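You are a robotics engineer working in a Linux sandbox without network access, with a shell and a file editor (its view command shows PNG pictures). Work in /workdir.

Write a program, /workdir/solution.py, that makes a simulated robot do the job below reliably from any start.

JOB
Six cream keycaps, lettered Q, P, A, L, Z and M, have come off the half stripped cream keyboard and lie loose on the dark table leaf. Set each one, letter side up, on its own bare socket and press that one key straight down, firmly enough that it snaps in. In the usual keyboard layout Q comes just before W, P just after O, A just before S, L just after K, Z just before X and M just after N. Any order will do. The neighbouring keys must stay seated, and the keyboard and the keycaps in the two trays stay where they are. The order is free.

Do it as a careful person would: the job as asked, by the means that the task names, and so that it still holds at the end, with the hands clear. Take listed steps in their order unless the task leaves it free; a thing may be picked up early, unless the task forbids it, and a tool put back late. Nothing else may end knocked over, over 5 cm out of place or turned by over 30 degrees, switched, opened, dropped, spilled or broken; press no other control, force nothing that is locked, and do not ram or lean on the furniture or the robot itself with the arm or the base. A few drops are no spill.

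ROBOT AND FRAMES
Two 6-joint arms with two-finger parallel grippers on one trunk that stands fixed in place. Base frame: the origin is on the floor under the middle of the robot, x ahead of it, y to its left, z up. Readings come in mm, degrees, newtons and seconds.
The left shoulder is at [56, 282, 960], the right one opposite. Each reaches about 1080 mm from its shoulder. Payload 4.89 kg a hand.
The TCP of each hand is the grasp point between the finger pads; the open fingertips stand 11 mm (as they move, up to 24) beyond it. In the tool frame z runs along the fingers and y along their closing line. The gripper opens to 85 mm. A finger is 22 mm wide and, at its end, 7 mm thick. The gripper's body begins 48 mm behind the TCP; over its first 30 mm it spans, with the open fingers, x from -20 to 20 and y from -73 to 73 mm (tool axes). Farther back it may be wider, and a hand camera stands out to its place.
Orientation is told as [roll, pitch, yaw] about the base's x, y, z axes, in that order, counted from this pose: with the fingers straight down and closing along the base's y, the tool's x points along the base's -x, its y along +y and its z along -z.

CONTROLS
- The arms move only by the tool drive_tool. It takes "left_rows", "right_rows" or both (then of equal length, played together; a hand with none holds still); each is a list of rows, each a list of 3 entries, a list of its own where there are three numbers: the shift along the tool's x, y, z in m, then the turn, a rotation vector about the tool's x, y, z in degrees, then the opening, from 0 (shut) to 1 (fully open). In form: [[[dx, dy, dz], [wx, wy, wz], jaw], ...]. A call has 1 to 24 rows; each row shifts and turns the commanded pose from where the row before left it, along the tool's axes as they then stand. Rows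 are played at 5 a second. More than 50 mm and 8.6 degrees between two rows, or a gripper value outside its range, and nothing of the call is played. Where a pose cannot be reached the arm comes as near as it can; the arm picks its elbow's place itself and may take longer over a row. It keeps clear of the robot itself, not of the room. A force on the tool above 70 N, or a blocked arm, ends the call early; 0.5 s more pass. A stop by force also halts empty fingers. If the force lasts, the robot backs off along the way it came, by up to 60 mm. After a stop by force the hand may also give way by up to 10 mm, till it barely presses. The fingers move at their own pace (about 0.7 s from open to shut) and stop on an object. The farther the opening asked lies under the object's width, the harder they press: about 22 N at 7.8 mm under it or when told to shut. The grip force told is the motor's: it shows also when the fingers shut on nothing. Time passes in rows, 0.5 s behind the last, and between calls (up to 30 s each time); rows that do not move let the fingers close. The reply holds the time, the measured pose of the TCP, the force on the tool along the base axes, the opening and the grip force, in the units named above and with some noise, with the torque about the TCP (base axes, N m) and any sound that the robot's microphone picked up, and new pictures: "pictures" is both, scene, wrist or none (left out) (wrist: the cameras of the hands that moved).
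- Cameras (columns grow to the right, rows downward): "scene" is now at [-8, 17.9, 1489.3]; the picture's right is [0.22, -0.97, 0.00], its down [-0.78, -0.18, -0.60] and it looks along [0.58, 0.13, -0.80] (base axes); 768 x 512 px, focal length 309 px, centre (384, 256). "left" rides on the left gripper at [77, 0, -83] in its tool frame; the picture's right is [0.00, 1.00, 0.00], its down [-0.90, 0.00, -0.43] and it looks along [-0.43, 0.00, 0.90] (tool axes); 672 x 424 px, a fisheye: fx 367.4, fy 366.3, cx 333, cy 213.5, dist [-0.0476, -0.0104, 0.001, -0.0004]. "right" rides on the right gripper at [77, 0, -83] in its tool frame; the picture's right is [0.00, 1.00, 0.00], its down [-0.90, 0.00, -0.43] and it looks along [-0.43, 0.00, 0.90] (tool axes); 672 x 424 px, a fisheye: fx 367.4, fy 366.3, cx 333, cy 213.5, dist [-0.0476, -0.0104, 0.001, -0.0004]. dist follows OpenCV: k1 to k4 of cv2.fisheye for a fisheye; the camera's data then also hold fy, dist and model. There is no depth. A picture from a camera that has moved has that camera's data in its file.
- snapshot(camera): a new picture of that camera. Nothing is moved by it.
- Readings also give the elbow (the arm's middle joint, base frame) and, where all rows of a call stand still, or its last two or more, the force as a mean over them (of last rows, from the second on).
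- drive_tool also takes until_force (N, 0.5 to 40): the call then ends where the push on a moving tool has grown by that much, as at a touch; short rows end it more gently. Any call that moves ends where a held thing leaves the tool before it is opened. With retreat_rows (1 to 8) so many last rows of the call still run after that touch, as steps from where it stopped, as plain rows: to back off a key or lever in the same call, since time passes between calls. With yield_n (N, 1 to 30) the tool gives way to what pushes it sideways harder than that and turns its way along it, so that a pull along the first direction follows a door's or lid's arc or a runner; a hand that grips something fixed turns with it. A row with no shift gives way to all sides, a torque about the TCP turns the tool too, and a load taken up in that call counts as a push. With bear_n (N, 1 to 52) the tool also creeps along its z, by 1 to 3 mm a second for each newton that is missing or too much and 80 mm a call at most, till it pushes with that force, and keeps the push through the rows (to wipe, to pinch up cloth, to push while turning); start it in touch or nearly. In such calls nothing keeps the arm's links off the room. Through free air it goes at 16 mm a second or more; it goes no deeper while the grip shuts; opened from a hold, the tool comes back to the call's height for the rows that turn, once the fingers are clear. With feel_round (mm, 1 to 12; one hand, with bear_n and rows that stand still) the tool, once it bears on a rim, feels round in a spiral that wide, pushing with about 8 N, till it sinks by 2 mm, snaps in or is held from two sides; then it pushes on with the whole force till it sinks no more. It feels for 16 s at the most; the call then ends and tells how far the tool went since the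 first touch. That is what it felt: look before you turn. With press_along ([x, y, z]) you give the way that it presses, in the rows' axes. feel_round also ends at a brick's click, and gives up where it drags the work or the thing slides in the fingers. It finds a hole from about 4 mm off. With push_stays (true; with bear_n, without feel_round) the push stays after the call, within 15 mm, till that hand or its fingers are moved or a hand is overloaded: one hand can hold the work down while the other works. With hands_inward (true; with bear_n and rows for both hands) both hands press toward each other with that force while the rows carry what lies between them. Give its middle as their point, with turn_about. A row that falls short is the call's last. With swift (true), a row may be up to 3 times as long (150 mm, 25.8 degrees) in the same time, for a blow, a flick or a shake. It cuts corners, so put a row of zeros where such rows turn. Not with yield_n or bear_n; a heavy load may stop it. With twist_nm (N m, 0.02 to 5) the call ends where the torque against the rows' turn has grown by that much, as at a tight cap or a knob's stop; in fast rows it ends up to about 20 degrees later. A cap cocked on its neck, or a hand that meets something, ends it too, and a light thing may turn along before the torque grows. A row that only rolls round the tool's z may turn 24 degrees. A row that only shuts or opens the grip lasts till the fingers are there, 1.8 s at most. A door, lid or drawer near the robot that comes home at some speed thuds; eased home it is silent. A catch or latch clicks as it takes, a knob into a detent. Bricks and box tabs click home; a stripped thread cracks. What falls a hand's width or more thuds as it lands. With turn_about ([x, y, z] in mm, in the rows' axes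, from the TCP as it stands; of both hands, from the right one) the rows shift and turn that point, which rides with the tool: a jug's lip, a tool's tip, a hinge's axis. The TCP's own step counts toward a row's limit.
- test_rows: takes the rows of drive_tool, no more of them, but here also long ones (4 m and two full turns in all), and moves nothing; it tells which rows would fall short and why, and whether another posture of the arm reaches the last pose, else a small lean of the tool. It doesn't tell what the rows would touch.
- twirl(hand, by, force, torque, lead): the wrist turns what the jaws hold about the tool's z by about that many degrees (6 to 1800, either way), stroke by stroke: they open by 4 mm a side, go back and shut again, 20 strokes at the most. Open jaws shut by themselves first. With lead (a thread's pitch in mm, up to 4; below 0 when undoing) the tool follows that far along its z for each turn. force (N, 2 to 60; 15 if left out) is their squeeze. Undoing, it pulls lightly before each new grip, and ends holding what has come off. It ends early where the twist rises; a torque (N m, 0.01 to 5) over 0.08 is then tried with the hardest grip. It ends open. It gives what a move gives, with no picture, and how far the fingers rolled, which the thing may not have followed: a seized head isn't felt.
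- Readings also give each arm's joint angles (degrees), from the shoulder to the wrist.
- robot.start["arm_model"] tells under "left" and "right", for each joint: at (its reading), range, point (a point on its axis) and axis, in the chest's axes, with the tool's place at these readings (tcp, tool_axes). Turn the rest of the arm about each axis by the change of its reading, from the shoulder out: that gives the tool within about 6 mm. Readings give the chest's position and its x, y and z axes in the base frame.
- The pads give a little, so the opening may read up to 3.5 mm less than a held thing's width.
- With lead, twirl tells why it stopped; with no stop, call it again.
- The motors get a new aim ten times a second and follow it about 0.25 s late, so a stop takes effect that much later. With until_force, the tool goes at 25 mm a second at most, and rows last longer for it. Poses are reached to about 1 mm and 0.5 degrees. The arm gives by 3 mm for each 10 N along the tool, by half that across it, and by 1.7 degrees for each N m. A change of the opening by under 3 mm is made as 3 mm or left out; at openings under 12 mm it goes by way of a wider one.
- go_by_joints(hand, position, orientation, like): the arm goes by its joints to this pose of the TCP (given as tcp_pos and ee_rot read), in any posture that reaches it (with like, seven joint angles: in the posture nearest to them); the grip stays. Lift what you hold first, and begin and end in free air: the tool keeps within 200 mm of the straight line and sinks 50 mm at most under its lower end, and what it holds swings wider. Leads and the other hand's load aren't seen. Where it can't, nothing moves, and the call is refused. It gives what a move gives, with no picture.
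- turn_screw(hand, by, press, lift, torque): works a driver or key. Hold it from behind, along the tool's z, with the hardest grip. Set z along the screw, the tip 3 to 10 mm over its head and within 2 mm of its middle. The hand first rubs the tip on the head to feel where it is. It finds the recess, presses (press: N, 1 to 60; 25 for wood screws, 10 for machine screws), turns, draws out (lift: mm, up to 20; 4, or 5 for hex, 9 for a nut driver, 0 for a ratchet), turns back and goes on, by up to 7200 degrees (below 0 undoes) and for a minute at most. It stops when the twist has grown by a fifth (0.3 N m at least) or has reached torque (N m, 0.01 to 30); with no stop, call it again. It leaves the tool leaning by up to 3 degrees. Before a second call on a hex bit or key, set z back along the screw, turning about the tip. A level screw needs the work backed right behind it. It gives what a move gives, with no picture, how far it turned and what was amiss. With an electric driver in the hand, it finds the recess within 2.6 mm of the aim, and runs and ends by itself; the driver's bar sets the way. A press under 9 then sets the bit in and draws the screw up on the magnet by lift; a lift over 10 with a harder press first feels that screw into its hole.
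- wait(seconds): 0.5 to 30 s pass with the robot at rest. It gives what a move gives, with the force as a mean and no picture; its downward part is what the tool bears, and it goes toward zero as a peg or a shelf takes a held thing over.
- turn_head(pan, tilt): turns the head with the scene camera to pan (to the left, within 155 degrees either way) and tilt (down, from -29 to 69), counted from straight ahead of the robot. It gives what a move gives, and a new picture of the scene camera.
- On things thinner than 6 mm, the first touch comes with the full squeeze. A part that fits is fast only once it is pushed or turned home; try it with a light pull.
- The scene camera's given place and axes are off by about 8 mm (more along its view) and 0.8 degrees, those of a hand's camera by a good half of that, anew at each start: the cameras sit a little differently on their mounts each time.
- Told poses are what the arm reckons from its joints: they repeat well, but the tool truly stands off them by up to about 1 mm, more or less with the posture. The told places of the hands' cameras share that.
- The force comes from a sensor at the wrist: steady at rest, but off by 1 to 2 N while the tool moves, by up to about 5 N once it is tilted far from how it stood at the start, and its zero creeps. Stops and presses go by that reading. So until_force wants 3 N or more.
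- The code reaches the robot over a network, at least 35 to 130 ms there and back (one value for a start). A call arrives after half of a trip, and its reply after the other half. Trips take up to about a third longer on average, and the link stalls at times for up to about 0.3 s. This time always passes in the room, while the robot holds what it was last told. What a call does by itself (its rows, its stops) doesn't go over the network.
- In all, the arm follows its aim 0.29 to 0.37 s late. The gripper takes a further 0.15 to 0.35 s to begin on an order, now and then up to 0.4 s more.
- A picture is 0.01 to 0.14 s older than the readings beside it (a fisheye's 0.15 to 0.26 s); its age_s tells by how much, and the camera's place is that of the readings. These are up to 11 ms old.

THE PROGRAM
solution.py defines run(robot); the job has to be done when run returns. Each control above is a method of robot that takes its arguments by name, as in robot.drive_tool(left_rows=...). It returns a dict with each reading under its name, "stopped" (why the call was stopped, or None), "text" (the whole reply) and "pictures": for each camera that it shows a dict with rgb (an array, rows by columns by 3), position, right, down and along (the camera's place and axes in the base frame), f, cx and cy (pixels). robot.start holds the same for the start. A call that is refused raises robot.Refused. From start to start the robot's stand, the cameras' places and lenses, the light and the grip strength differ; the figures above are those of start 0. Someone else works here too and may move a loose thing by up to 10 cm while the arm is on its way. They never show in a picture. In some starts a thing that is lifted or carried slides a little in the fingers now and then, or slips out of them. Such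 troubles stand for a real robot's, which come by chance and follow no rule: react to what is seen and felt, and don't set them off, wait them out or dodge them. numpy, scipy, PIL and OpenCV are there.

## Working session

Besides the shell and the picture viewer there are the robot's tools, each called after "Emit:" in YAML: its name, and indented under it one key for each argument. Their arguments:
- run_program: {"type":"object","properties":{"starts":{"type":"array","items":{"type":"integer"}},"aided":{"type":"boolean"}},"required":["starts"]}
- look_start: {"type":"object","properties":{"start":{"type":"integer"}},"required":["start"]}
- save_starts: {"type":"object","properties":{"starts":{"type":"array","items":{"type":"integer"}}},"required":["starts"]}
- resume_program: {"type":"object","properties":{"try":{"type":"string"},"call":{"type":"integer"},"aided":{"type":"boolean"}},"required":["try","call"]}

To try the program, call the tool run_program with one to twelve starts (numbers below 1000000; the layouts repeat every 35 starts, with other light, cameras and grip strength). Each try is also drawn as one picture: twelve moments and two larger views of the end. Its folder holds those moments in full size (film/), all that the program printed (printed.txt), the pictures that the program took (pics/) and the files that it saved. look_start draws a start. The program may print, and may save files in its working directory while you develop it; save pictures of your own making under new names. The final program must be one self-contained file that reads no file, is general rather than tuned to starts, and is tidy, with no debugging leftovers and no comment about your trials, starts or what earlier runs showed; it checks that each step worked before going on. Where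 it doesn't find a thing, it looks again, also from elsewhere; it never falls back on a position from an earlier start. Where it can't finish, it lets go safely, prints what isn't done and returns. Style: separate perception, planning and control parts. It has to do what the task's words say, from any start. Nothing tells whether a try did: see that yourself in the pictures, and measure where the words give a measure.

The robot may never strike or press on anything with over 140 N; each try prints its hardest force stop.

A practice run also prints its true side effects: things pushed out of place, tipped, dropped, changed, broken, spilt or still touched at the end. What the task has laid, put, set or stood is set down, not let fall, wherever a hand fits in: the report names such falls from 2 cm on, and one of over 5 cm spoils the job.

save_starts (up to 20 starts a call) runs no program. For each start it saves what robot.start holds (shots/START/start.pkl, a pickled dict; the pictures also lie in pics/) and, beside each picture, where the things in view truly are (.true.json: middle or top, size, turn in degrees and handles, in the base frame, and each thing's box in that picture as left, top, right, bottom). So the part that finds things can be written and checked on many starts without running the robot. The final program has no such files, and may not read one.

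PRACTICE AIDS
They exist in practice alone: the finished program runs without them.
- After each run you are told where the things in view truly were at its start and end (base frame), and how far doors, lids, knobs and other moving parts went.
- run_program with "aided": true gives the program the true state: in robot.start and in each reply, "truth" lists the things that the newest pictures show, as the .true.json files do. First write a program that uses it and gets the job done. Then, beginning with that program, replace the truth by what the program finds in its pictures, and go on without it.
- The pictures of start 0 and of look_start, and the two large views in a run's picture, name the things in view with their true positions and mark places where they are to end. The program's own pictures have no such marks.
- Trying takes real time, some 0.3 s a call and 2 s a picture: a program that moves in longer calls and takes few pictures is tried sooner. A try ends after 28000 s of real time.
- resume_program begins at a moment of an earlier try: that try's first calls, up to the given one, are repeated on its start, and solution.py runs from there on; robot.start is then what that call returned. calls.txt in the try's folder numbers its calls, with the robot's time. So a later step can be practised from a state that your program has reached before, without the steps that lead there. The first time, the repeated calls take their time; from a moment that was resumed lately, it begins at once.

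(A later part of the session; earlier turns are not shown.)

Emit:
run_program:
  starts: [1,2,5,7]

```text
start 1: the program ran to its end; ended at 368 s after 191 calls; force stops 0; side effects: none; picture: runs/014_start1/film.png
truly, at the start (base frame, mm): half stripped keyboard middle [843.0, -50.0, 790.0], turned -90.0 degrees; keycap middle [730.0, -280.0, 785.0], turned -90.0 degrees; keycap middle [730.0, 180.0, 785.0], turned -90.0 degrees; keycap middle [790.0, 250.0, 785.0], turned -90.0 degrees; keycap middle [809.0, -58.0, 805.0], turned -90.0 degrees; keycap middle [827.0, -87.0, 807.0], turned -90.0 degrees; keycap middle [809.0, -39.0, 805.0], turned -90.0 degrees; keycap middle [827.0, -68.0, 807.0], turned -90.0 degrees; keycap middle [846.0, -101.0, 808.0], turned -90.0 degrees; keycap middle [790.0, -380.0, 785.0], turned -90.0 degrees; keycap middle [809.0, -20.0, 805.0], turned -90.0 degrees; keycap middle [827.0, -49.0, 807.0], turned -90.0 degrees; keycap middle [846.0, -82.0, 808.0], turned -90.0 degrees; keycap middle [827.0, -30.0, 807.0], turned -90.0 degrees; keycap middle [846.0, -63.0, 808.0], turned -90.0 degrees; keycap middle [809.0, -1.0, 805.0], turned -90.0 degrees
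truly, at the end (base frame, mm): half stripped keyboard middle [843.0, -50.0, 790.0], turned -90.0 degrees; keycap middle [828.0, -106.0, 807.0], turned -90.0 degrees; keycap middle [847.0, -121.0, 808.0], turned -90.0 degrees; keycap middle [809.0, -77.0, 805.0], turned -90.0 degrees; keycap middle [847.0, -102.0, 808.0], turned -90.0 degrees; keycap middle [828.0, -87.0, 807.0], turned -90.0 degrees
Starting anew: the right arm was stopped: stopped in row 3 (right hand): the held thing left the tool.
Starting anew: the right arm was stopped: stopped in row 3 (right hand): the held thing left the tool.
All caps are seated.

start 2: the program ran to its end; ended at 367 s after 191 calls; force stops 0; side effects: none; picture: runs/014_start2/film.png
truly, at the start (base frame, mm): half stripped keyboard middle [843.0, 0.0, 790.0], turned -90.0 degrees; keycap middle [730.0, -230.0, 785.0], turned -90.0 degrees; keycap middle [730.0, 230.0, 785.0], turned -90.0 degrees; keycap middle [790.0, -330.0, 785.0], turned -90.0 degrees; keycap middle [790.0, 300.0, 785.0], turned -90.0 degrees; keycap middle [850.0, -230.0, 785.0], turned -90.0 degrees; keycap middle [809.0, 68.0, 805.0], turned -90.0 degrees; keycap middle [827.0, -37.0, 807.0], turned -90.0 degrees; keycap middle [809.0, -8.0, 805.0], turned -90.0 degrees; keycap middle [827.0, 77.0, 807.0], turned -90.0 degrees; keycap middle [809.0, 49.0, 805.0], turned -90.0 degrees; keycap middle [846.0, -51.0, 808.0], turned -90.0 degrees; keycap middle [850.0, 230.0, 785.0], turned -90.0 degrees; keycap middle [827.0, -18.0, 807.0], turned -90.0 degrees; keycap middle [809.0, 11.0, 805.0], turned -90.0 degrees; keycap middle [846.0, 82.0, 808.0], turned -90.0 degrees
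truly, at the end (base frame, mm): half stripped keyboard middle [843.0, 0.0, 790.0], turned -90.0 degrees; keycap middle [809.0, 87.0, 805.0], turned -90.0 degrees; keycap middle [828.0, 96.0, 807.0], turned -90.0 degrees; keycap middle [847.0, 101.0, 808.0], turned -90.0 degrees
All caps are seated.

start 5: the program ran to its end; ended at 361 s after 184 calls; force stops 0; side effects: none; picture: runs/014_start5/film.png
truly, at the start (base frame, mm): half stripped keyboard middle [843.0, 0.0, 790.0], turned -90.0 degrees; keycap middle [730.0, -230.0, 785.0], turned -90.0 degrees; keycap middle [730.0, 230.0, 785.0], turned -90.0 degrees; keycap middle [790.0, -330.0, 785.0], turned -90.0 degrees; keycap middle [850.0, -230.0, 785.0], turned -90.0 degrees; keycap middle [809.0, 68.0, 805.0], turned -90.0 degrees; keycap middle [790.0, 300.0, 785.0], turned -90.0 degrees; keycap middle [809.0, 49.0, 805.0], turned -90.0 degrees; keycap middle [827.0, 77.0, 807.0], turned -90.0 degrees; keycap middle [809.0, 30.0, 805.0], turned -90.0 degrees; keycap middle [827.0, 58.0, 807.0], turned -90.0 degrees; keycap middle [846.0, 82.0, 808.0], turned -90.0 degrees; keycap middle [827.0, 39.0, 807.0], turned -90.0 degrees; keycap middle [809.0, 11.0, 805.0], turned -90.0 degrees; keycap middle [827.0, -37.0, 807.0], turned -90.0 degrees; keycap middle [846.0, -51.0, 808.0], turned -90.0 degrees
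truly, at the end (base frame, mm): half stripped keyboard middle [843.0, 0.0, 790.0], turned -90.0 degrees; keycap middle [809.0, 87.0, 805.0], turned -89.0 degrees; keycap middle [828.0, 96.0, 807.0], turned -90.0 degrees; keycap middle [847.0, 101.0, 808.0], turned -90.0 degrees
All caps are seated.

start 7: the program ran to its end; ended at 327 s after 173 calls; force stops 0; side effects: none; picture: runs/014_start7/film.png
truly, at the start (base frame, mm): half stripped keyboard middle [843.0, -50.0, 790.0], turned -90.0 degrees; keycap middle [790.0, 250.0, 785.0], turned -90.0 degrees; keycap middle [730.0, 180.0, 785.0], turned -90.0 degrees; keycap middle [850.0, 180.0, 785.0], turned -90.0 degrees; keycap middle [730.0, -280.0, 785.0], turned -90.0 degrees; keycap middle [827.0, 27.0, 807.0], turned -90.0 degrees; keycap middle [809.0, 18.0, 805.0], turned -90.0 degrees; keycap middle [846.0, 32.0, 808.0], turned -90.0 degrees; keycap middle [827.0, 8.0, 807.0], turned -90.0 degrees; keycap middle [809.0, -1.0, 805.0], turned -90.0 degrees; keycap middle [846.0, 13.0, 808.0], turned -90.0 degrees; keycap middle [827.0, -11.0, 807.0], turned -90.0 degrees; keycap middle [846.0, -6.0, 808.0], turned -90.0 degrees; keycap middle [809.0, -20.0, 805.0], turned -90.0 degrees; keycap middle [827.0, -30.0, 807.0], turned -90.0 degrees; keycap middle [846.0, -25.0, 808.0], turned -90.0 degrees
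truly, at the end (base frame, mm): half stripped keyboard middle [843.0, -50.0, 790.0], turned -90.0 degrees; keycap middle [828.0, -106.0, 807.0], turned -89.0 degrees; keycap middle [847.0, -120.0, 808.0], turned -90.0 degrees; keycap middle [809.0, -77.0, 805.0], turned -91.0 degrees; keycap middle [847.0, -101.0, 808.0], turned -90.0 degrees; keycap middle [828.0, -87.0, 807.0], turned -90.0 degrees
Starting anew: the right arm was stopped: stopped in row 3 (right hand): the held thing left the tool.
All caps are seated.
```

```bash
cd /workdir && ls && ls src dev && wc -l src/*.py && cat dev/build.sh && cat src/a_geometry.py src/b_models.py
```

```text
dev
pics
runs
shots
solution.py
src
start0
dev:
V.pkl
W.pkl
base.py
build.sh
cal.pkl
e1.py
exp_head.py
exp_head2.py
foot.py
geo.py
letters.pkl
m.png
m2.png
mkexp.py
mont.py
rings.py
slips.py
stat.py
summ.py
sv.py
t1.py
t10.py
t11.py
t12.py
t2.py
t3.py
t4.py
t5.py
t6.py
t7.py
t8.py
t9.py
tl.py

src:
a_geometry.py
b_models.py
c_keyboard.py
d_caps.py
e_planning.py
f_control.py
g_job.py
  149 src/a_geometry.py
   70 src/b_models.py
  156 src/c_keyboard.py
  195 src/d_caps.py
  224 src/e_planning.py
  164 src/f_control.py
  288 src/g_job.py
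 1246 total
cd /workdir
python - "$1" <<'PY'
import glob,sys
s='\n\n\n'.join(open(f).read().strip('\n') for f in sorted(glob.glob('src/*.py')))+'\n'
if sys.argv[1]=='dev': s+=open('dev/foot.py').read()
open('solution.py','w').write(s)
compile(s,'solution.py','exec')
print(len(s.split('\n')),'lines; long:',[i+1 for i,l in enumerate(s.split('\n')) if len(l)>100])
PY
"""Put the loose keycaps Q, P, A, L, Z and M back on their sockets and press them home.

Parts: geometry, models of the things, perception, planning, control, and the job itself.
Lengths are in mm and poses in the base frame unless said otherwise.
"""
from dataclasses import dataclass
from functools import lru_cache
from itertools import product

import cv2
import numpy as np
from scipy.ndimage import maximum_filter1d
from scipy.optimize import least_squares
from scipy.spatial.transform import Rotation

# ---------------------------------------------------------------------------------------------
# Geometry
# ---------------------------------------------------------------------------------------------

UP = np.array([0.0, 0.0, 1.0])
FINGERS_DOWN = np.diag([-1.0, 1.0, -1.0])


def turn(x=0.0, y=0.0, z=0.0):
    """Rotation matrix of a rotation vector in degrees."""
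    return Rotation.from_rotvec([x, y, z], degrees=True).as_matrix()


def turn_vector(matrix):
    return Rotation.from_matrix(matrix).as_rotvec(degrees=True)


def tool_axes(roll=0.0, pitch=0.0, yaw=0.0):
    return Rotation.from_euler("xyz", [roll, pitch, yaw], degrees=True).as_matrix() @ FINGERS_DOWN


def wrap(angle, period=360.0):
    return (angle + period / 2) % period - period / 2


def norm(vector):
    return float(np.linalg.norm(vector))


def grid(xs, ys, z=0.0):
    """Points of a plane, rows along ys and columns along xs."""
    x, y = np.meshgrid(xs, ys)
    return np.stack([x, y, np.full_like(x, z, dtype=float)], axis=-1)


def box(xs, ys, zs):
    """The corners of a box."""
    return np.array([[x, y, z] for x in xs for y in ys for z in zs], float)


class Pose:
    """A frame: its origin p and its axes, the columns of R."""

    def __init__(self, p=(0.0, 0.0, 0.0), R=None):
        self.p = np.array(p, float)
        self.R = np.eye(3) if R is None else R

    def __call__(self, points):
        return np.asarray(points, float) @ self.R.T + self.p

    def __matmul__(self, other):
        return Pose(self(other.p), self.R @ other.R)

    def inverse(self):
        return Pose(-self.p @ self.R, self.R.T)

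    def changed(self, change):
        """Shifted and turned in its own axes by six numbers (mm, degrees)."""
        return self @ Pose(change[:3], turn(*change[3:]))

    def along(self, x=0.0, y=0.0, z=0.0):
        """Shifted along its own axes."""
        return Pose(self([x, y, z]), self.R)

    def plus(self, shift):
        """Shifted along the outer axes."""
        return Pose(self.p + shift, self.R)

    @property
    def heading(self):
        return float(np.degrees(np.arctan2(self.R[1, 0], self.R[0, 0])))

    @property
    def tilt(self):
        return float(np.degrees(np.arccos(np.clip(self.R[2, 2], -1, 1))))


class View:
    """A picture with its camera. `mount` is the camera's true pose within its told one."""

    def __init__(self, picture, mount=Pose()):
        axes = np.column_stack([picture["right"], picture["down"], picture["along"]])
        self.told = Pose(picture["position"], Rotation.from_matrix(axes).as_matrix())
        self.camera = self.told @ mount
        self.gray = picture["rgb"].astype(np.float32).mean(axis=2)
        self.focal = np.array([picture["f"], picture.get("fy", picture["f"])], float)
        self.centre = np.array([picture["cx"], picture["cy"]], float)
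        self.fisheye = picture.get("dist") if picture.get("model") == "fisheye" else None
        self.hidden = np.zeros(self.gray.shape, np.uint8)

    def hide(self, corners):
        """Leave out the part of the picture that a body with these corners covers."""
        edges = corners[:, None] + np.linspace(0, 1, 5)[:, None, None, None] * (
            corners[None] - corners[:, None])
        outline = self.project(edges.reshape(-1, 3)).round().astype(np.int32)
        cv2.fillConvexPoly(self.hidden, cv2.convexHull(outline), 1)
        cv2.polylines(self.hidden, [cv2.convexHull(outline)], True, 1, 3)

    def project(self, points):
        local = self.camera.inverse()(points)
        radius = np.hypot(local[..., 0], local[..., 1]) + 1e-9
        angle = np.arctan2(radius, local[..., 2])
        if self.fisheye is None:
            spread = np.tan(np.minimum(angle, 1.5))
        else:
            angle = np.minimum(angle, 1.4)
            spread = angle * np.polyval([*self.fisheye[::-1], 1.0], angle * angle)
        return local[..., :2] * (spread / radius)[..., None] * self.focal + self.centre

    def shows(self, points, margin=2):
        """Which points lie in the picture, not hidden and away from its dark corners."""
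        pixels = self.project(points)
        size = np.array(self.gray.shape[::-1])
        inside = np.all((pixels >= margin) & (pixels < size - 1 - margin), axis=-1)
        if self.fisheye is not None:
            inside &= np.linalg.norm(pixels - self.centre, axis=-1) < 0.535 * size[0] - margin
        nearest = np.clip(pixels.round(), 0, size - 1).astype(int)
        return inside & (self.hidden[nearest[..., 1], nearest[..., 0]] == 0)

    def at_pixels(self, pixels):
        pixels = pixels.astype(np.float32)
        return cv2.remap(self.gray, pixels[..., 0], pixels[..., 1], cv2.INTER_CUBIC,
                         borderMode=cv2.BORDER_REPLICATE)

    def at_points(self, points):
        """The brightness at a grid of points in space."""
        return self.at_pixels(self.project(points))

    def lean(self, frame, point=(0.0, 0.0, 0.0)):
        """How far, in the frame's plane, a thing seems shifted for each mm that it is raised."""
        sight = np.asarray(point) - frame.inverse()(self.camera.p)
        return sight[:2] / -sight[2]


# ---------------------------------------------------------------------------------------------
# Models of the keyboard, the keycaps and the hand
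# ---------------------------------------------------------------------------------------------
# Keyboard and cap frames: x to the typist's right, y away from the typist, z up. The keyboard's
# origin lies amid its sockets, level with their rims; a cap's lies in the middle of its foot.

PITCH = 19.05
MIDDLE_COLUMN = 6.7
LETTER_ROWS = {1: (1.4, "QWERTYUIOP"), 0: (1.65, "ASDFGHJKL"), -1: (2.1, "ZXCVBNM")}
OTHER_COLUMNS = {2: (*range(13), 13.1), 1: (0.1, 11.4, 12.4), 0: (0.3, 10.65, 11.65, 13.0),
                 -1: (0.55, 9.1, 10.1, 11.1, 12.8),
                 -2: (0.1, 1.35, 2.6, 6.3, 10.0, 11.2, 12.4, 13.4)}
LOOSE = "QAZPLM"


def key_place(column, row):
    return np.array([(column - MIDDLE_COLUMN) * PITCH, row * PITCH, 0.0])


KEYS = {letter: key_place(first + i, row)
        for row, (first, letters) in LETTER_ROWS.items() for i, letter in enumerate(letters)}
BARE_SOCKETS = np.array([key_place(column, row)
                         for row, columns in OTHER_COLUMNS.items() for column in columns])
SOCKET_RADII = (4.6, 5.9)
CASE = ((-148.0, -56.0), (148.0, 87.0))
WELL = ((-139.0, -48.0), (139.0, 70.0))
CASE_TOP = 2.0
KEYBOARD_SLOPE = 5.0
KEYBOARD_HEIGHT = 21.6          # of its origin over the table

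CAP_HEIGHT = 10.0
CAP_FOOT = np.array([[-9, -9, 0], [9, -9, 0], [9, 9, 0], [-9, 9, 0]], float)
CAP_TOP = np.array([[x, y, CAP_HEIGHT]
                    for x, y in ((-6.5, -6.5), (6.5, -6.5), (6.5, 7.7), (-6.5, 7.7))])
CAP_CORNERS = np.vstack([CAP_FOOT, CAP_TOP])
CAP_FACES = [(3, 2, 1, 0), (4, 5, 6, 7), (0, 1, 5, 4), (1, 2, 6, 5), (2, 3, 7, 6), (3, 0, 4, 7)]
CAP_NORMALS = [np.cross(b - a, c - b) / norm(np.cross(b - a, c - b))
               for a, b, c, _ in CAP_CORNERS[np.array(CAP_FACES)]]
CAP_PROUD = 1.2                 # a cap that only rests on its socket stands this much higher

LETTER_MIDDLE = np.array([-2.4, 3.4, CAP_HEIGHT])
LETTER_STROKES = {
    "Q": [[(-2.4, 2.1), (-1.2, 2.5), (-0.6, 3.7), (-0.9, 5.1), (-2.4, 5.8), (-3.8, 5.1),
           (-4.1, 3.7), (-3.5, 2.5), (-2.4, 2.1), (-1.9, 1.2), (-1.3, 1.0)]],
    "A": [[(-4.3, 1.3), (-2.4, 5.9), (-0.5, 1.3)], [(-3.7, 2.6), (-1.1, 2.6)]],
    "Z": [[(-3.8, 5.8), (-0.9, 5.8), (-4.0, 1.1), (-0.8, 1.1)]],
    "P": [[(-3.9, 1.3), (-3.9, 5.8), (-1.4, 5.8), (-0.4, 4.6), (-1.1, 3.1), (-3.9, 2.9)]],
    "L": [[(-3.8, 5.7), (-3.8, 1.1), (-0.9, 1.1)]],
    "M": [[(-4.3, 1.6), (-4.1, 5.3), (-2.4, 1.6), (-0.6, 5.3), (-0.5, 1.6)]],
}

FULL_OPENING = 85.0
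FINGER_WIDTH = 22.0
FINGER_THICKNESS = 6.5


def tip_reach(opening):
    """How far the fingertips stand beyond the TCP."""
    return 24.4 - (opening - 13.0) ** 2 / 390


def finger_parts(opening):
    """Corners, in the tool's frame, of the pad, the back and the links of each finger."""
    tip, inner, half = tip_reach(opening), opening / 2, FINGER_WIDTH / 2
    pad = box((-half, half), (inner, inner + FINGER_THICKNESS), (tip - 38, tip))
    back = np.vstack([box((-8, 8), (inner + 5, inner + 12), (tip - 3,)),
                      box((-8, 8), (inner + 5, inner + 17), (tip - 38,))])
    links = np.vstack([box((-14, 14), (inner + 1, inner + 32), (tip - 36,)),
                       box((-20, 20), (10, 73), (-55,))])
    return [part * (1, side, 1) for part in (pad, back, links) for side in (1, -1)]
```

```bash
cd /workdir && cat src/c_keyboard.py src/d_caps.py
```

```text
# ---------------------------------------------------------------------------------------------
# Perception: the keyboard and the hand cameras' mounts
# ---------------------------------------------------------------------------------------------

def detail(image, width):
    """The image less its blur: free of shading and glare."""
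    return image - cv2.GaussianBlur(image, (0, 0), width)


def best_match(image, template):
    """Score and sub-pixel shift of the template's best place, from the image's middle."""
    scores = np.nan_to_num(cv2.matchTemplate(image, template, cv2.TM_CCOEFF_NORMED))
    row, column = np.unravel_index(scores.argmax(), scores.shape)
    place = np.array([refined_peak(scores[row], column), refined_peak(scores[:, column], row)])
    return float(scores[row, column]), place - (np.array(scores.shape[::-1]) - 1) / 2


def refined_peak(values, index):
    if not 0 < index < len(values) - 1:
        return float(index)
    before, peak, after = values[index - 1:index + 2]
    return index + np.clip(0.5 * (before - after) / min(before + after - 2 * peak, -1e-9), -1, 1)


def steps(half, step):
    count = int(round(half / step))
    return np.arange(-count, count + 1) * step


def rim_shape(x, y, softness):
    """1 on the eight-sided rim of a socket at the origin, 0 off it."""
    radius = np.maximum(np.maximum(abs(x), abs(y)), (abs(x) + abs(y)) / 1.53)
    inner, outer = SOCKET_RADII
    return (np.clip((outer - radius) / softness + 0.5, 0, 1)
            * np.clip((radius - inner) / softness + 0.5, 0, 1)).astype(np.float32)


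def even_contrast(image, step):
    """The image's detail, brought to about the same strength everywhere."""
    fine = detail(image, 10 / step)
    strength = cv2.GaussianBlur(np.abs(fine), (0, 0), 14 / step)
    return fine / (strength + 0.5 * strength.mean() + 1e-6)


@lru_cache(maxsize=None)
def case_sketch():
    """The stripped keyboard on the dark table at 1 mm a pixel, and its lowest corner."""
    low, high = np.array(CASE[0]) - 12, np.array(CASE[1]) + (12, 0)
    points = grid(np.arange(low[0], high[0] + 1), np.arange(low[1], high[1] + 1))[..., :2]
    sketch = np.full(points.shape[:2], 0.15, np.float32)
    for (corner, opposite), shade in ((CASE, 0.8), (WELL, 0.35)):
        sketch[np.all((points >= corner) & (points <= opposite), axis=-1)] = shade
    for x, y, _ in BARE_SOCKETS:
        sketch += 0.6 * rim_shape(points[..., 0] - x, points[..., 1] - y, 1.0)
    return sketch, low


def keyboard_template(view, pose, step):
    """The keyboard with its seated keys as this view would show it, and the template's middle."""
    sketch, low = case_sketch()
    sketch = sketch.copy()
    for corners, shade in ((CAP_CORNERS, 0.55), (CAP_TOP, 1.0)):
        for letter in KEYS.keys() - set(LOOSE):
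            place = KEYS[letter]
            outline = place[:2] + corners[:, :2] + corners[:, 2:] * view.lean(pose, place) - low
            cv2.fillConvexPoly(sketch, cv2.convexHull(outline.round().astype(np.int32)), shade)
    small = cv2.GaussianBlur(sketch, (0, 0), 0.6 * step)[::step, ::step]
    middle = low + (np.array(small.shape[::-1]) - 1) * step / 2
    return even_contrast(small, step), np.append(middle, 0.0)


def match_keyboard(view, guess, reach, rises, turns, step):
    """(score, pose) within `reach` of a guess for each listed rise and turn; the best first."""
    matches = []
    sight = guess.p - view.camera.p
    for angle in turns:
        turned = Pose(guess.p, turn(z=angle) @ guess.R)
        template, middle = keyboard_template(view, turned, step)
        xs, ys = ((np.arange(count) - (count - 1) / 2) * step
                  for count in np.array(template.shape[::-1]) + 2 * int(reach / step))
        for rise in rises:
            frame = turned.plus(sight * rise / sight[2])
            points = frame(grid(xs, ys) + middle)
            image = even_contrast(cv2.GaussianBlur(view.at_points(points), (0, 0), 0.5), step)
            score, shift = best_match(image * view.shows(points), template)
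            matches.append((score, frame.along(*shift * step)))
    return sorted(matches, key=lambda match: -match[0])


def search_keyboard(view):
    """The keyboard's rough pose anywhere ahead of the robot at table height, or None."""
    ahead = Pose((750, 0, 800), turn(z=-90) @ turn(x=KEYBOARD_SLOPE))
    for turns in (steps(24, 4), steps(180, 4)):
        matches = [match_keyboard(view, pose, 20, steps(30, 10), steps(2, 2), 2)[0]
                   for _, pose in match_keyboard(view, ahead, 450, steps(150, 30), turns, 4)[:8]]
        score, pose = max(matches, key=lambda match: match[0])
        if score > 0.45:
            return pose
    return None


RIM_STEP = 0.25
RIM_TEMPLATE = detail(cv2.GaussianBlur(
    rim_shape(*np.meshgrid(steps(8, RIM_STEP), steps(8, RIM_STEP)), RIM_STEP), (0, 0), 1.2), 5)


def fit_sockets(view, guess):
    """How many bare sockets' rims fit a pose near the guess, and that exact pose."""
    pose = guess
    for reach in (4.0, 2.0, 1.25):
        around = grid(steps(8 + reach, RIM_STEP), steps(8 + reach, RIM_STEP))
        places, pixels = [], []
        for place in BARE_SOCKETS[view.shows(pose(BARE_SOCKETS), 14)]:
            image = detail(view.at_points(pose(place + around)), 5)
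            score, shift = best_match(image, RIM_TEMPLATE)
            if score > 0.55:
                places.append(place)
                pixels.append(view.project(pose(place + np.append(shift * RIM_STEP, 0))))
        if len(places) < 4:
            return 0, guess

        def errors(change):
            moved = pose.changed(change)
            return np.append(view.project(moved(places)) - pixels,
                             0.2 * turn_vector(guess.R.T @ moved.R))

        pose = pose.changed(least_squares(errors, np.zeros(6), loss="soft_l1", f_scale=0.4).x)
    misses = np.linalg.norm(view.project(pose(places)) - pixels, axis=1)
    return int(np.sum(misses < 0.8)), pose


def see_keyboard(view, guess, reach=120, rises=(0,), turns=(0,)):
    """The keyboard's exact pose, at the guess or where its outline matches; else None."""
    guesses = [guess]
    matched = match_keyboard(view, guess, reach, rises, turns, 2)[0][1]
    if norm(matched.p - guess.p) > 2 or len(turns) > 1:
        guesses.append(matched)
    count, pose = max((fit_sockets(view, each) for each in guesses), key=lambda fit: fit[0])
    expected = np.sum(view.shows(pose(BARE_SOCKETS), 14))
    return pose if count >= max(7, 0.4 * expected) else None


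def solve_mount(sightings):
    """From (told camera pose, keyboard seen in the camera's frame): mount, keyboard, misfit."""
    marks = np.array([[x, y, 0.0] for x in (-80, 80) for y in (-50, 50)])
    start = sightings[0][0] @ sightings[0][1]

    def errors(change):
        mount, keyboard = Pose().changed(change[:6]), start.changed(change[6:])
        return np.ravel([(told @ mount @ seen)(marks) - keyboard(marks)
                         for told, seen in sightings])

    fit = least_squares(errors, np.zeros(12))
    return Pose().changed(fit.x[:6]), start.changed(fit.x[6:]), float(np.abs(fit.fun).max())


# ---------------------------------------------------------------------------------------------
# Perception: the keycaps
# ---------------------------------------------------------------------------------------------

LETTER_STEP = 0.2
LEGIBLE = 0.75                  # the least match with a letter's template that counts as read
ON_TABLE = np.array([3.0, 3.0, 0.2, 0.1, 0.1, 10.0])        # slack of a cap's pose: mm, degrees
IN_FINGERS = np.array([0.5, 3.0, 0.05, 5.0, 0.3, 1.0])
ON_SOCKET = np.array([2.0, 2.0, 0.1, 1.0, 1.0, 8.0])


@dataclass
class Cap:
    """A keycap as seen: where it is, its letter if read, and the share of its edges that fit."""
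    pose: Pose
    letter: str = None
    support: float = 0.0


@lru_cache(maxsize=None)
def letter_template(letter):
    points = grid(steps(3.2, LETTER_STEP), steps(3.2, LETTER_STEP))[..., :2] + LETTER_MIDDLE[:2]
    distance = np.full(points.shape[:2], np.inf)
    for stroke in map(np.array, LETTER_STROKES[letter]):
        for begin, run in zip(stroke, np.diff(stroke, axis=0)):
            share = np.clip((points - begin) @ run / (run @ run), 0, 1)[..., None]
            distance = np.minimum(distance, np.linalg.norm(points - begin - share * run, axis=-1))
    return np.exp(-2 * distance ** 2).astype(np.float32)


def ink(image, step):
    """How dark the image's thin strokes are against their ground, in light or shadow."""
    size = 2 * int(1.4 / step) + 1
    disc = cv2.getStructuringElement(cv2.MORPH_ELLIPSE, (size, size))
    image = cv2.GaussianBlur(image, (0, 0), 0.15 / step)
    return 1 - image / np.maximum(cv2.morphologyEx(image, cv2.MORPH_CLOSE, disc), 20)


def match_letter(view, pose, letter, reach):
    """How well the letter shows on a cap near this pose, and the cap's shift that fits best."""
    span = steps(3.2 + reach, LETTER_STEP)
    image = view.at_points(pose(grid(span, span) + LETTER_MIDDLE))
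    score, shift = best_match(ink(image, LETTER_STEP), letter_template(letter))
    return score, np.append(shift * LETTER_STEP, 0.0)


def read_letter(view, pose):
    """(score, letter, pose) of the best reading of a cap that may be turned by quarters."""
    turned = [pose @ Pose(R=turn(z=angle)) for angle in (0, 90, 180, 270)]
    return max(((match_letter(view, each, letter, 1.4)[0], letter, each)
                for each in turned for letter in LOOSE), key=lambda reading: reading[0])


def visible_edges(view, pose):
    """The cap's edges that face the camera, as pairs of corner numbers."""
    camera = pose.inverse()(view.camera.p)
    edges = set()
    for face, normal in zip(CAP_FACES, CAP_NORMALS):
        sight = camera - CAP_CORNERS[face[0]]
        if normal @ sight > 0.08 * norm(sight):
            edges |= {tuple(sorted(pair)) for pair in zip(face, face[1:] + face[:1])}
    return sorted(edges)


def find_edges(view, pose, reach):
    """For pieces of the cap's edges: (point on the cap, pixel found, normal, weight)."""
    offsets = steps(reach + 1, 0.25)
    nearness = np.exp(-0.5 * (offsets[3:-3] / reach) ** 2)
    found = []
    for first, second in visible_edges(view, pose):
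        for begin in (0.15, 0.5):
            shares = np.linspace(begin, begin + 0.35, 9)[:, None]
            points = CAP_CORNERS[first] * (1 - shares) + CAP_CORNERS[second] * shares
            pixels = view.project(pose(points))
            run = pixels[-1] - pixels[0]
            if norm(run) < 2.5 or not view.shows(pose(points)).all():
                continue
            normal = np.array([-run[1], run[0]]) / norm(run)
            profile = view.at_pixels(pixels[:, None] + offsets[:, None] * normal).mean(axis=0)
            slope = np.abs(profile[6:] - profile[:-6])
            peaks = np.append(np.insert((slope[1:-1] >= slope[:-2]) & (slope[1:-1] > slope[2:]),
                                        0, False), False)
            index = np.argmax(np.sqrt(slope) * nearness * peaks)
            offset = offsets[3] + 0.25 * refined_peak(slope, index)
            weight = min(slope[index] / 20, 1.0) * peaks[index]
            found.append((points[4], pixels[4] + offset * normal, normal, weight))
    return found


def fit_cap(view, guess, slack, letter=None, reaches=(4, 2.5, 2)):
    """The cap that best fits its edges and its letter. `slack` tells, for the six numbers of a
    change of the guess, how far each may be off."""
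    pose, support, mark = guess, 0.0, None
    for reach in reaches:
        edges = find_edges(view, pose, reach)
        if len(edges) < 4:
            return Cap(guess)
        points, pixels, normals, weights = map(np.array, zip(*edges))
        if letter:
            score, shift = match_letter(view, pose, letter, 0.4 * reach)
            mark = view.project(pose(LETTER_MIDDLE + shift)) if score > LEGIBLE else None

        def misses(moved):
            return np.sum((view.project(moved(points)) - pixels) * normals, axis=1)

        def errors(change):
            moved = guess.changed(change * slack)
            off_mark = [] if mark is None else 3 * (view.project(moved(LETTER_MIDDLE)) - mark)
            return np.concatenate([weights * misses(moved), off_mark, 0.4 * change])

        fit = least_squares(errors, np.zeros(6), loss="soft_l1", f_scale=0.5)
        pose = guess.changed(fit.x * slack)
        support = float(np.mean(weights * (np.abs(misses(pose)) < 1.0)))
    return Cap(pose, None if mark is None else letter, support)


def keyboard_cover(view, keyboard, plane, points):
    """Which of a grid of points in a plane the keyboard covers in this view."""
    (left, front), (right, back) = CASE
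    corners = plane.inverse()(keyboard(box((left - 1, right + 1), (front - 1, back + 1),
                                           (CASE_TOP + 1, -KEYBOARD_HEIGHT))))
    corners[:, 2] = np.maximum(corners[:, 2], 0)
    outline = [corner[:2] + corner[2] * view.lean(plane, corner) for corner in corners]
    step = points[0, 1, 0] - points[0, 0, 0]
    outline = ((outline - points[0, 0, :2]) / step).round().astype(np.int32)
    return cv2.fillConvexPoly(np.zeros(points.shape[:2], np.uint8), cv2.convexHull(outline), 1) > 0


def bright_on_table(view, keyboard, middle, half, step):
    """The table around a point, seen from above: its points, their brightness (0 where hidden)
    and how much brighter than its surroundings each is."""
    plane, points = Pose(middle), grid(steps(half, step), steps(half, step))
    image = cv2.GaussianBlur(view.at_points(plane(points)), (0, 0), 0.7)
    known = view.shows(plane(points)) & ~keyboard_cover(view, keyboard, plane, points)
    window = np.ones((2 * int(18 / step) + 1,) * 2)
    ground = cv2.dilate(cv2.erode(np.where(known, image, np.float32(255)), window), window)
    return plane(points), image * known, (image - ground) * known


def spot_caps(view, keyboard, around, half=210):
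    """Places on the dark table, near a point on it, where a bright thing of a cap's size lies."""
    points, image, bright = bright_on_table(view, keyboard, around, half, 1.0)
    strength = cv2.GaussianBlur(bright, (0, 0), 6)
    peaks = (strength == cv2.dilate(strength, np.ones((21, 21)))) & (strength > 45)
    places = []
    for point in points[peaks]:
        distance = np.linalg.norm(points - point, axis=-1)
        ring = image[(distance > 18) & (distance < 26) & (image > 0)]
        shade = np.percentile(image[distance < 7], 70)
        area = np.sum(bright[distance < 18] > 0.4 * bright[distance < 7].max())
        if (np.abs(point - around).max() < half - 20 and area > 200 and len(ring) > 350
                and np.percentile(ring, 70) < 0.65 * shade):
            places.append(point - np.append(CAP_HEIGHT / 2 * view.lean(Pose(), point), 0))
    return places


def outline_template(view, pose, step):
    """The cap's outline on the table as this view shows it, around the pose's origin."""
    corners = pose(CAP_CORNERS) - pose.p
    outline = corners[:, :2] + corners[:, 2:] * view.lean(Pose(), pose.p)
    size = len(steps(22, step))
    outline = ((outline / step + size // 2) * 16).round().astype(np.int32)
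    return cv2.fillConvexPoly(np.zeros((size, size), np.float32), cv2.convexHull(outline), 1, shift=4)


def see_loose_cap(view, keyboard, place, reach=14):
    """The upright cap on the table near a place, with its letter if that can be read, or None."""
    step = 0.5
    _, _, bright = bright_on_table(view, keyboard, place, 22 + reach, step)
    if bright.max() < 50:
        return None
    shape = np.clip(bright / (0.45 * bright.max()), 0, 1)
    matches = []
    for angle in range(0, 90, 6):
        pose = Pose(place, turn(z=angle))
        score, shift = best_match(shape, outline_template(view, pose, step))
        matches.append((score, pose.plus(np.append(shift * step, 0))))
    score, pose = max(matches, key=lambda match: match[0])
    if score < 0.6:
        return None
    cap = fit_cap(view, pose, ON_TABLE)
    score, letter, pose = read_letter(view, cap.pose)
    if score > LEGIBLE:
        cap = fit_cap(view, pose, ON_TABLE, letter)
    return cap if cap.letter or cap.support > 0.5 else None


def see_known_cap(view, guess, letter, slack, reach=5.0):
    """The cap with this letter near a guess, or None."""
    turned = [guess @ Pose(R=turn(z=angle)) for angle in steps(2 * slack[5], 8)]
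    (score, shift), pose = max(((match_letter(view, each, letter, reach), each) for each in turned),
                               key=lambda match: match[0][0])
    if score < LEGIBLE:
        return None
    return fit_cap(view, pose.along(*shift), slack, letter, (2.5, 2, 2))
```

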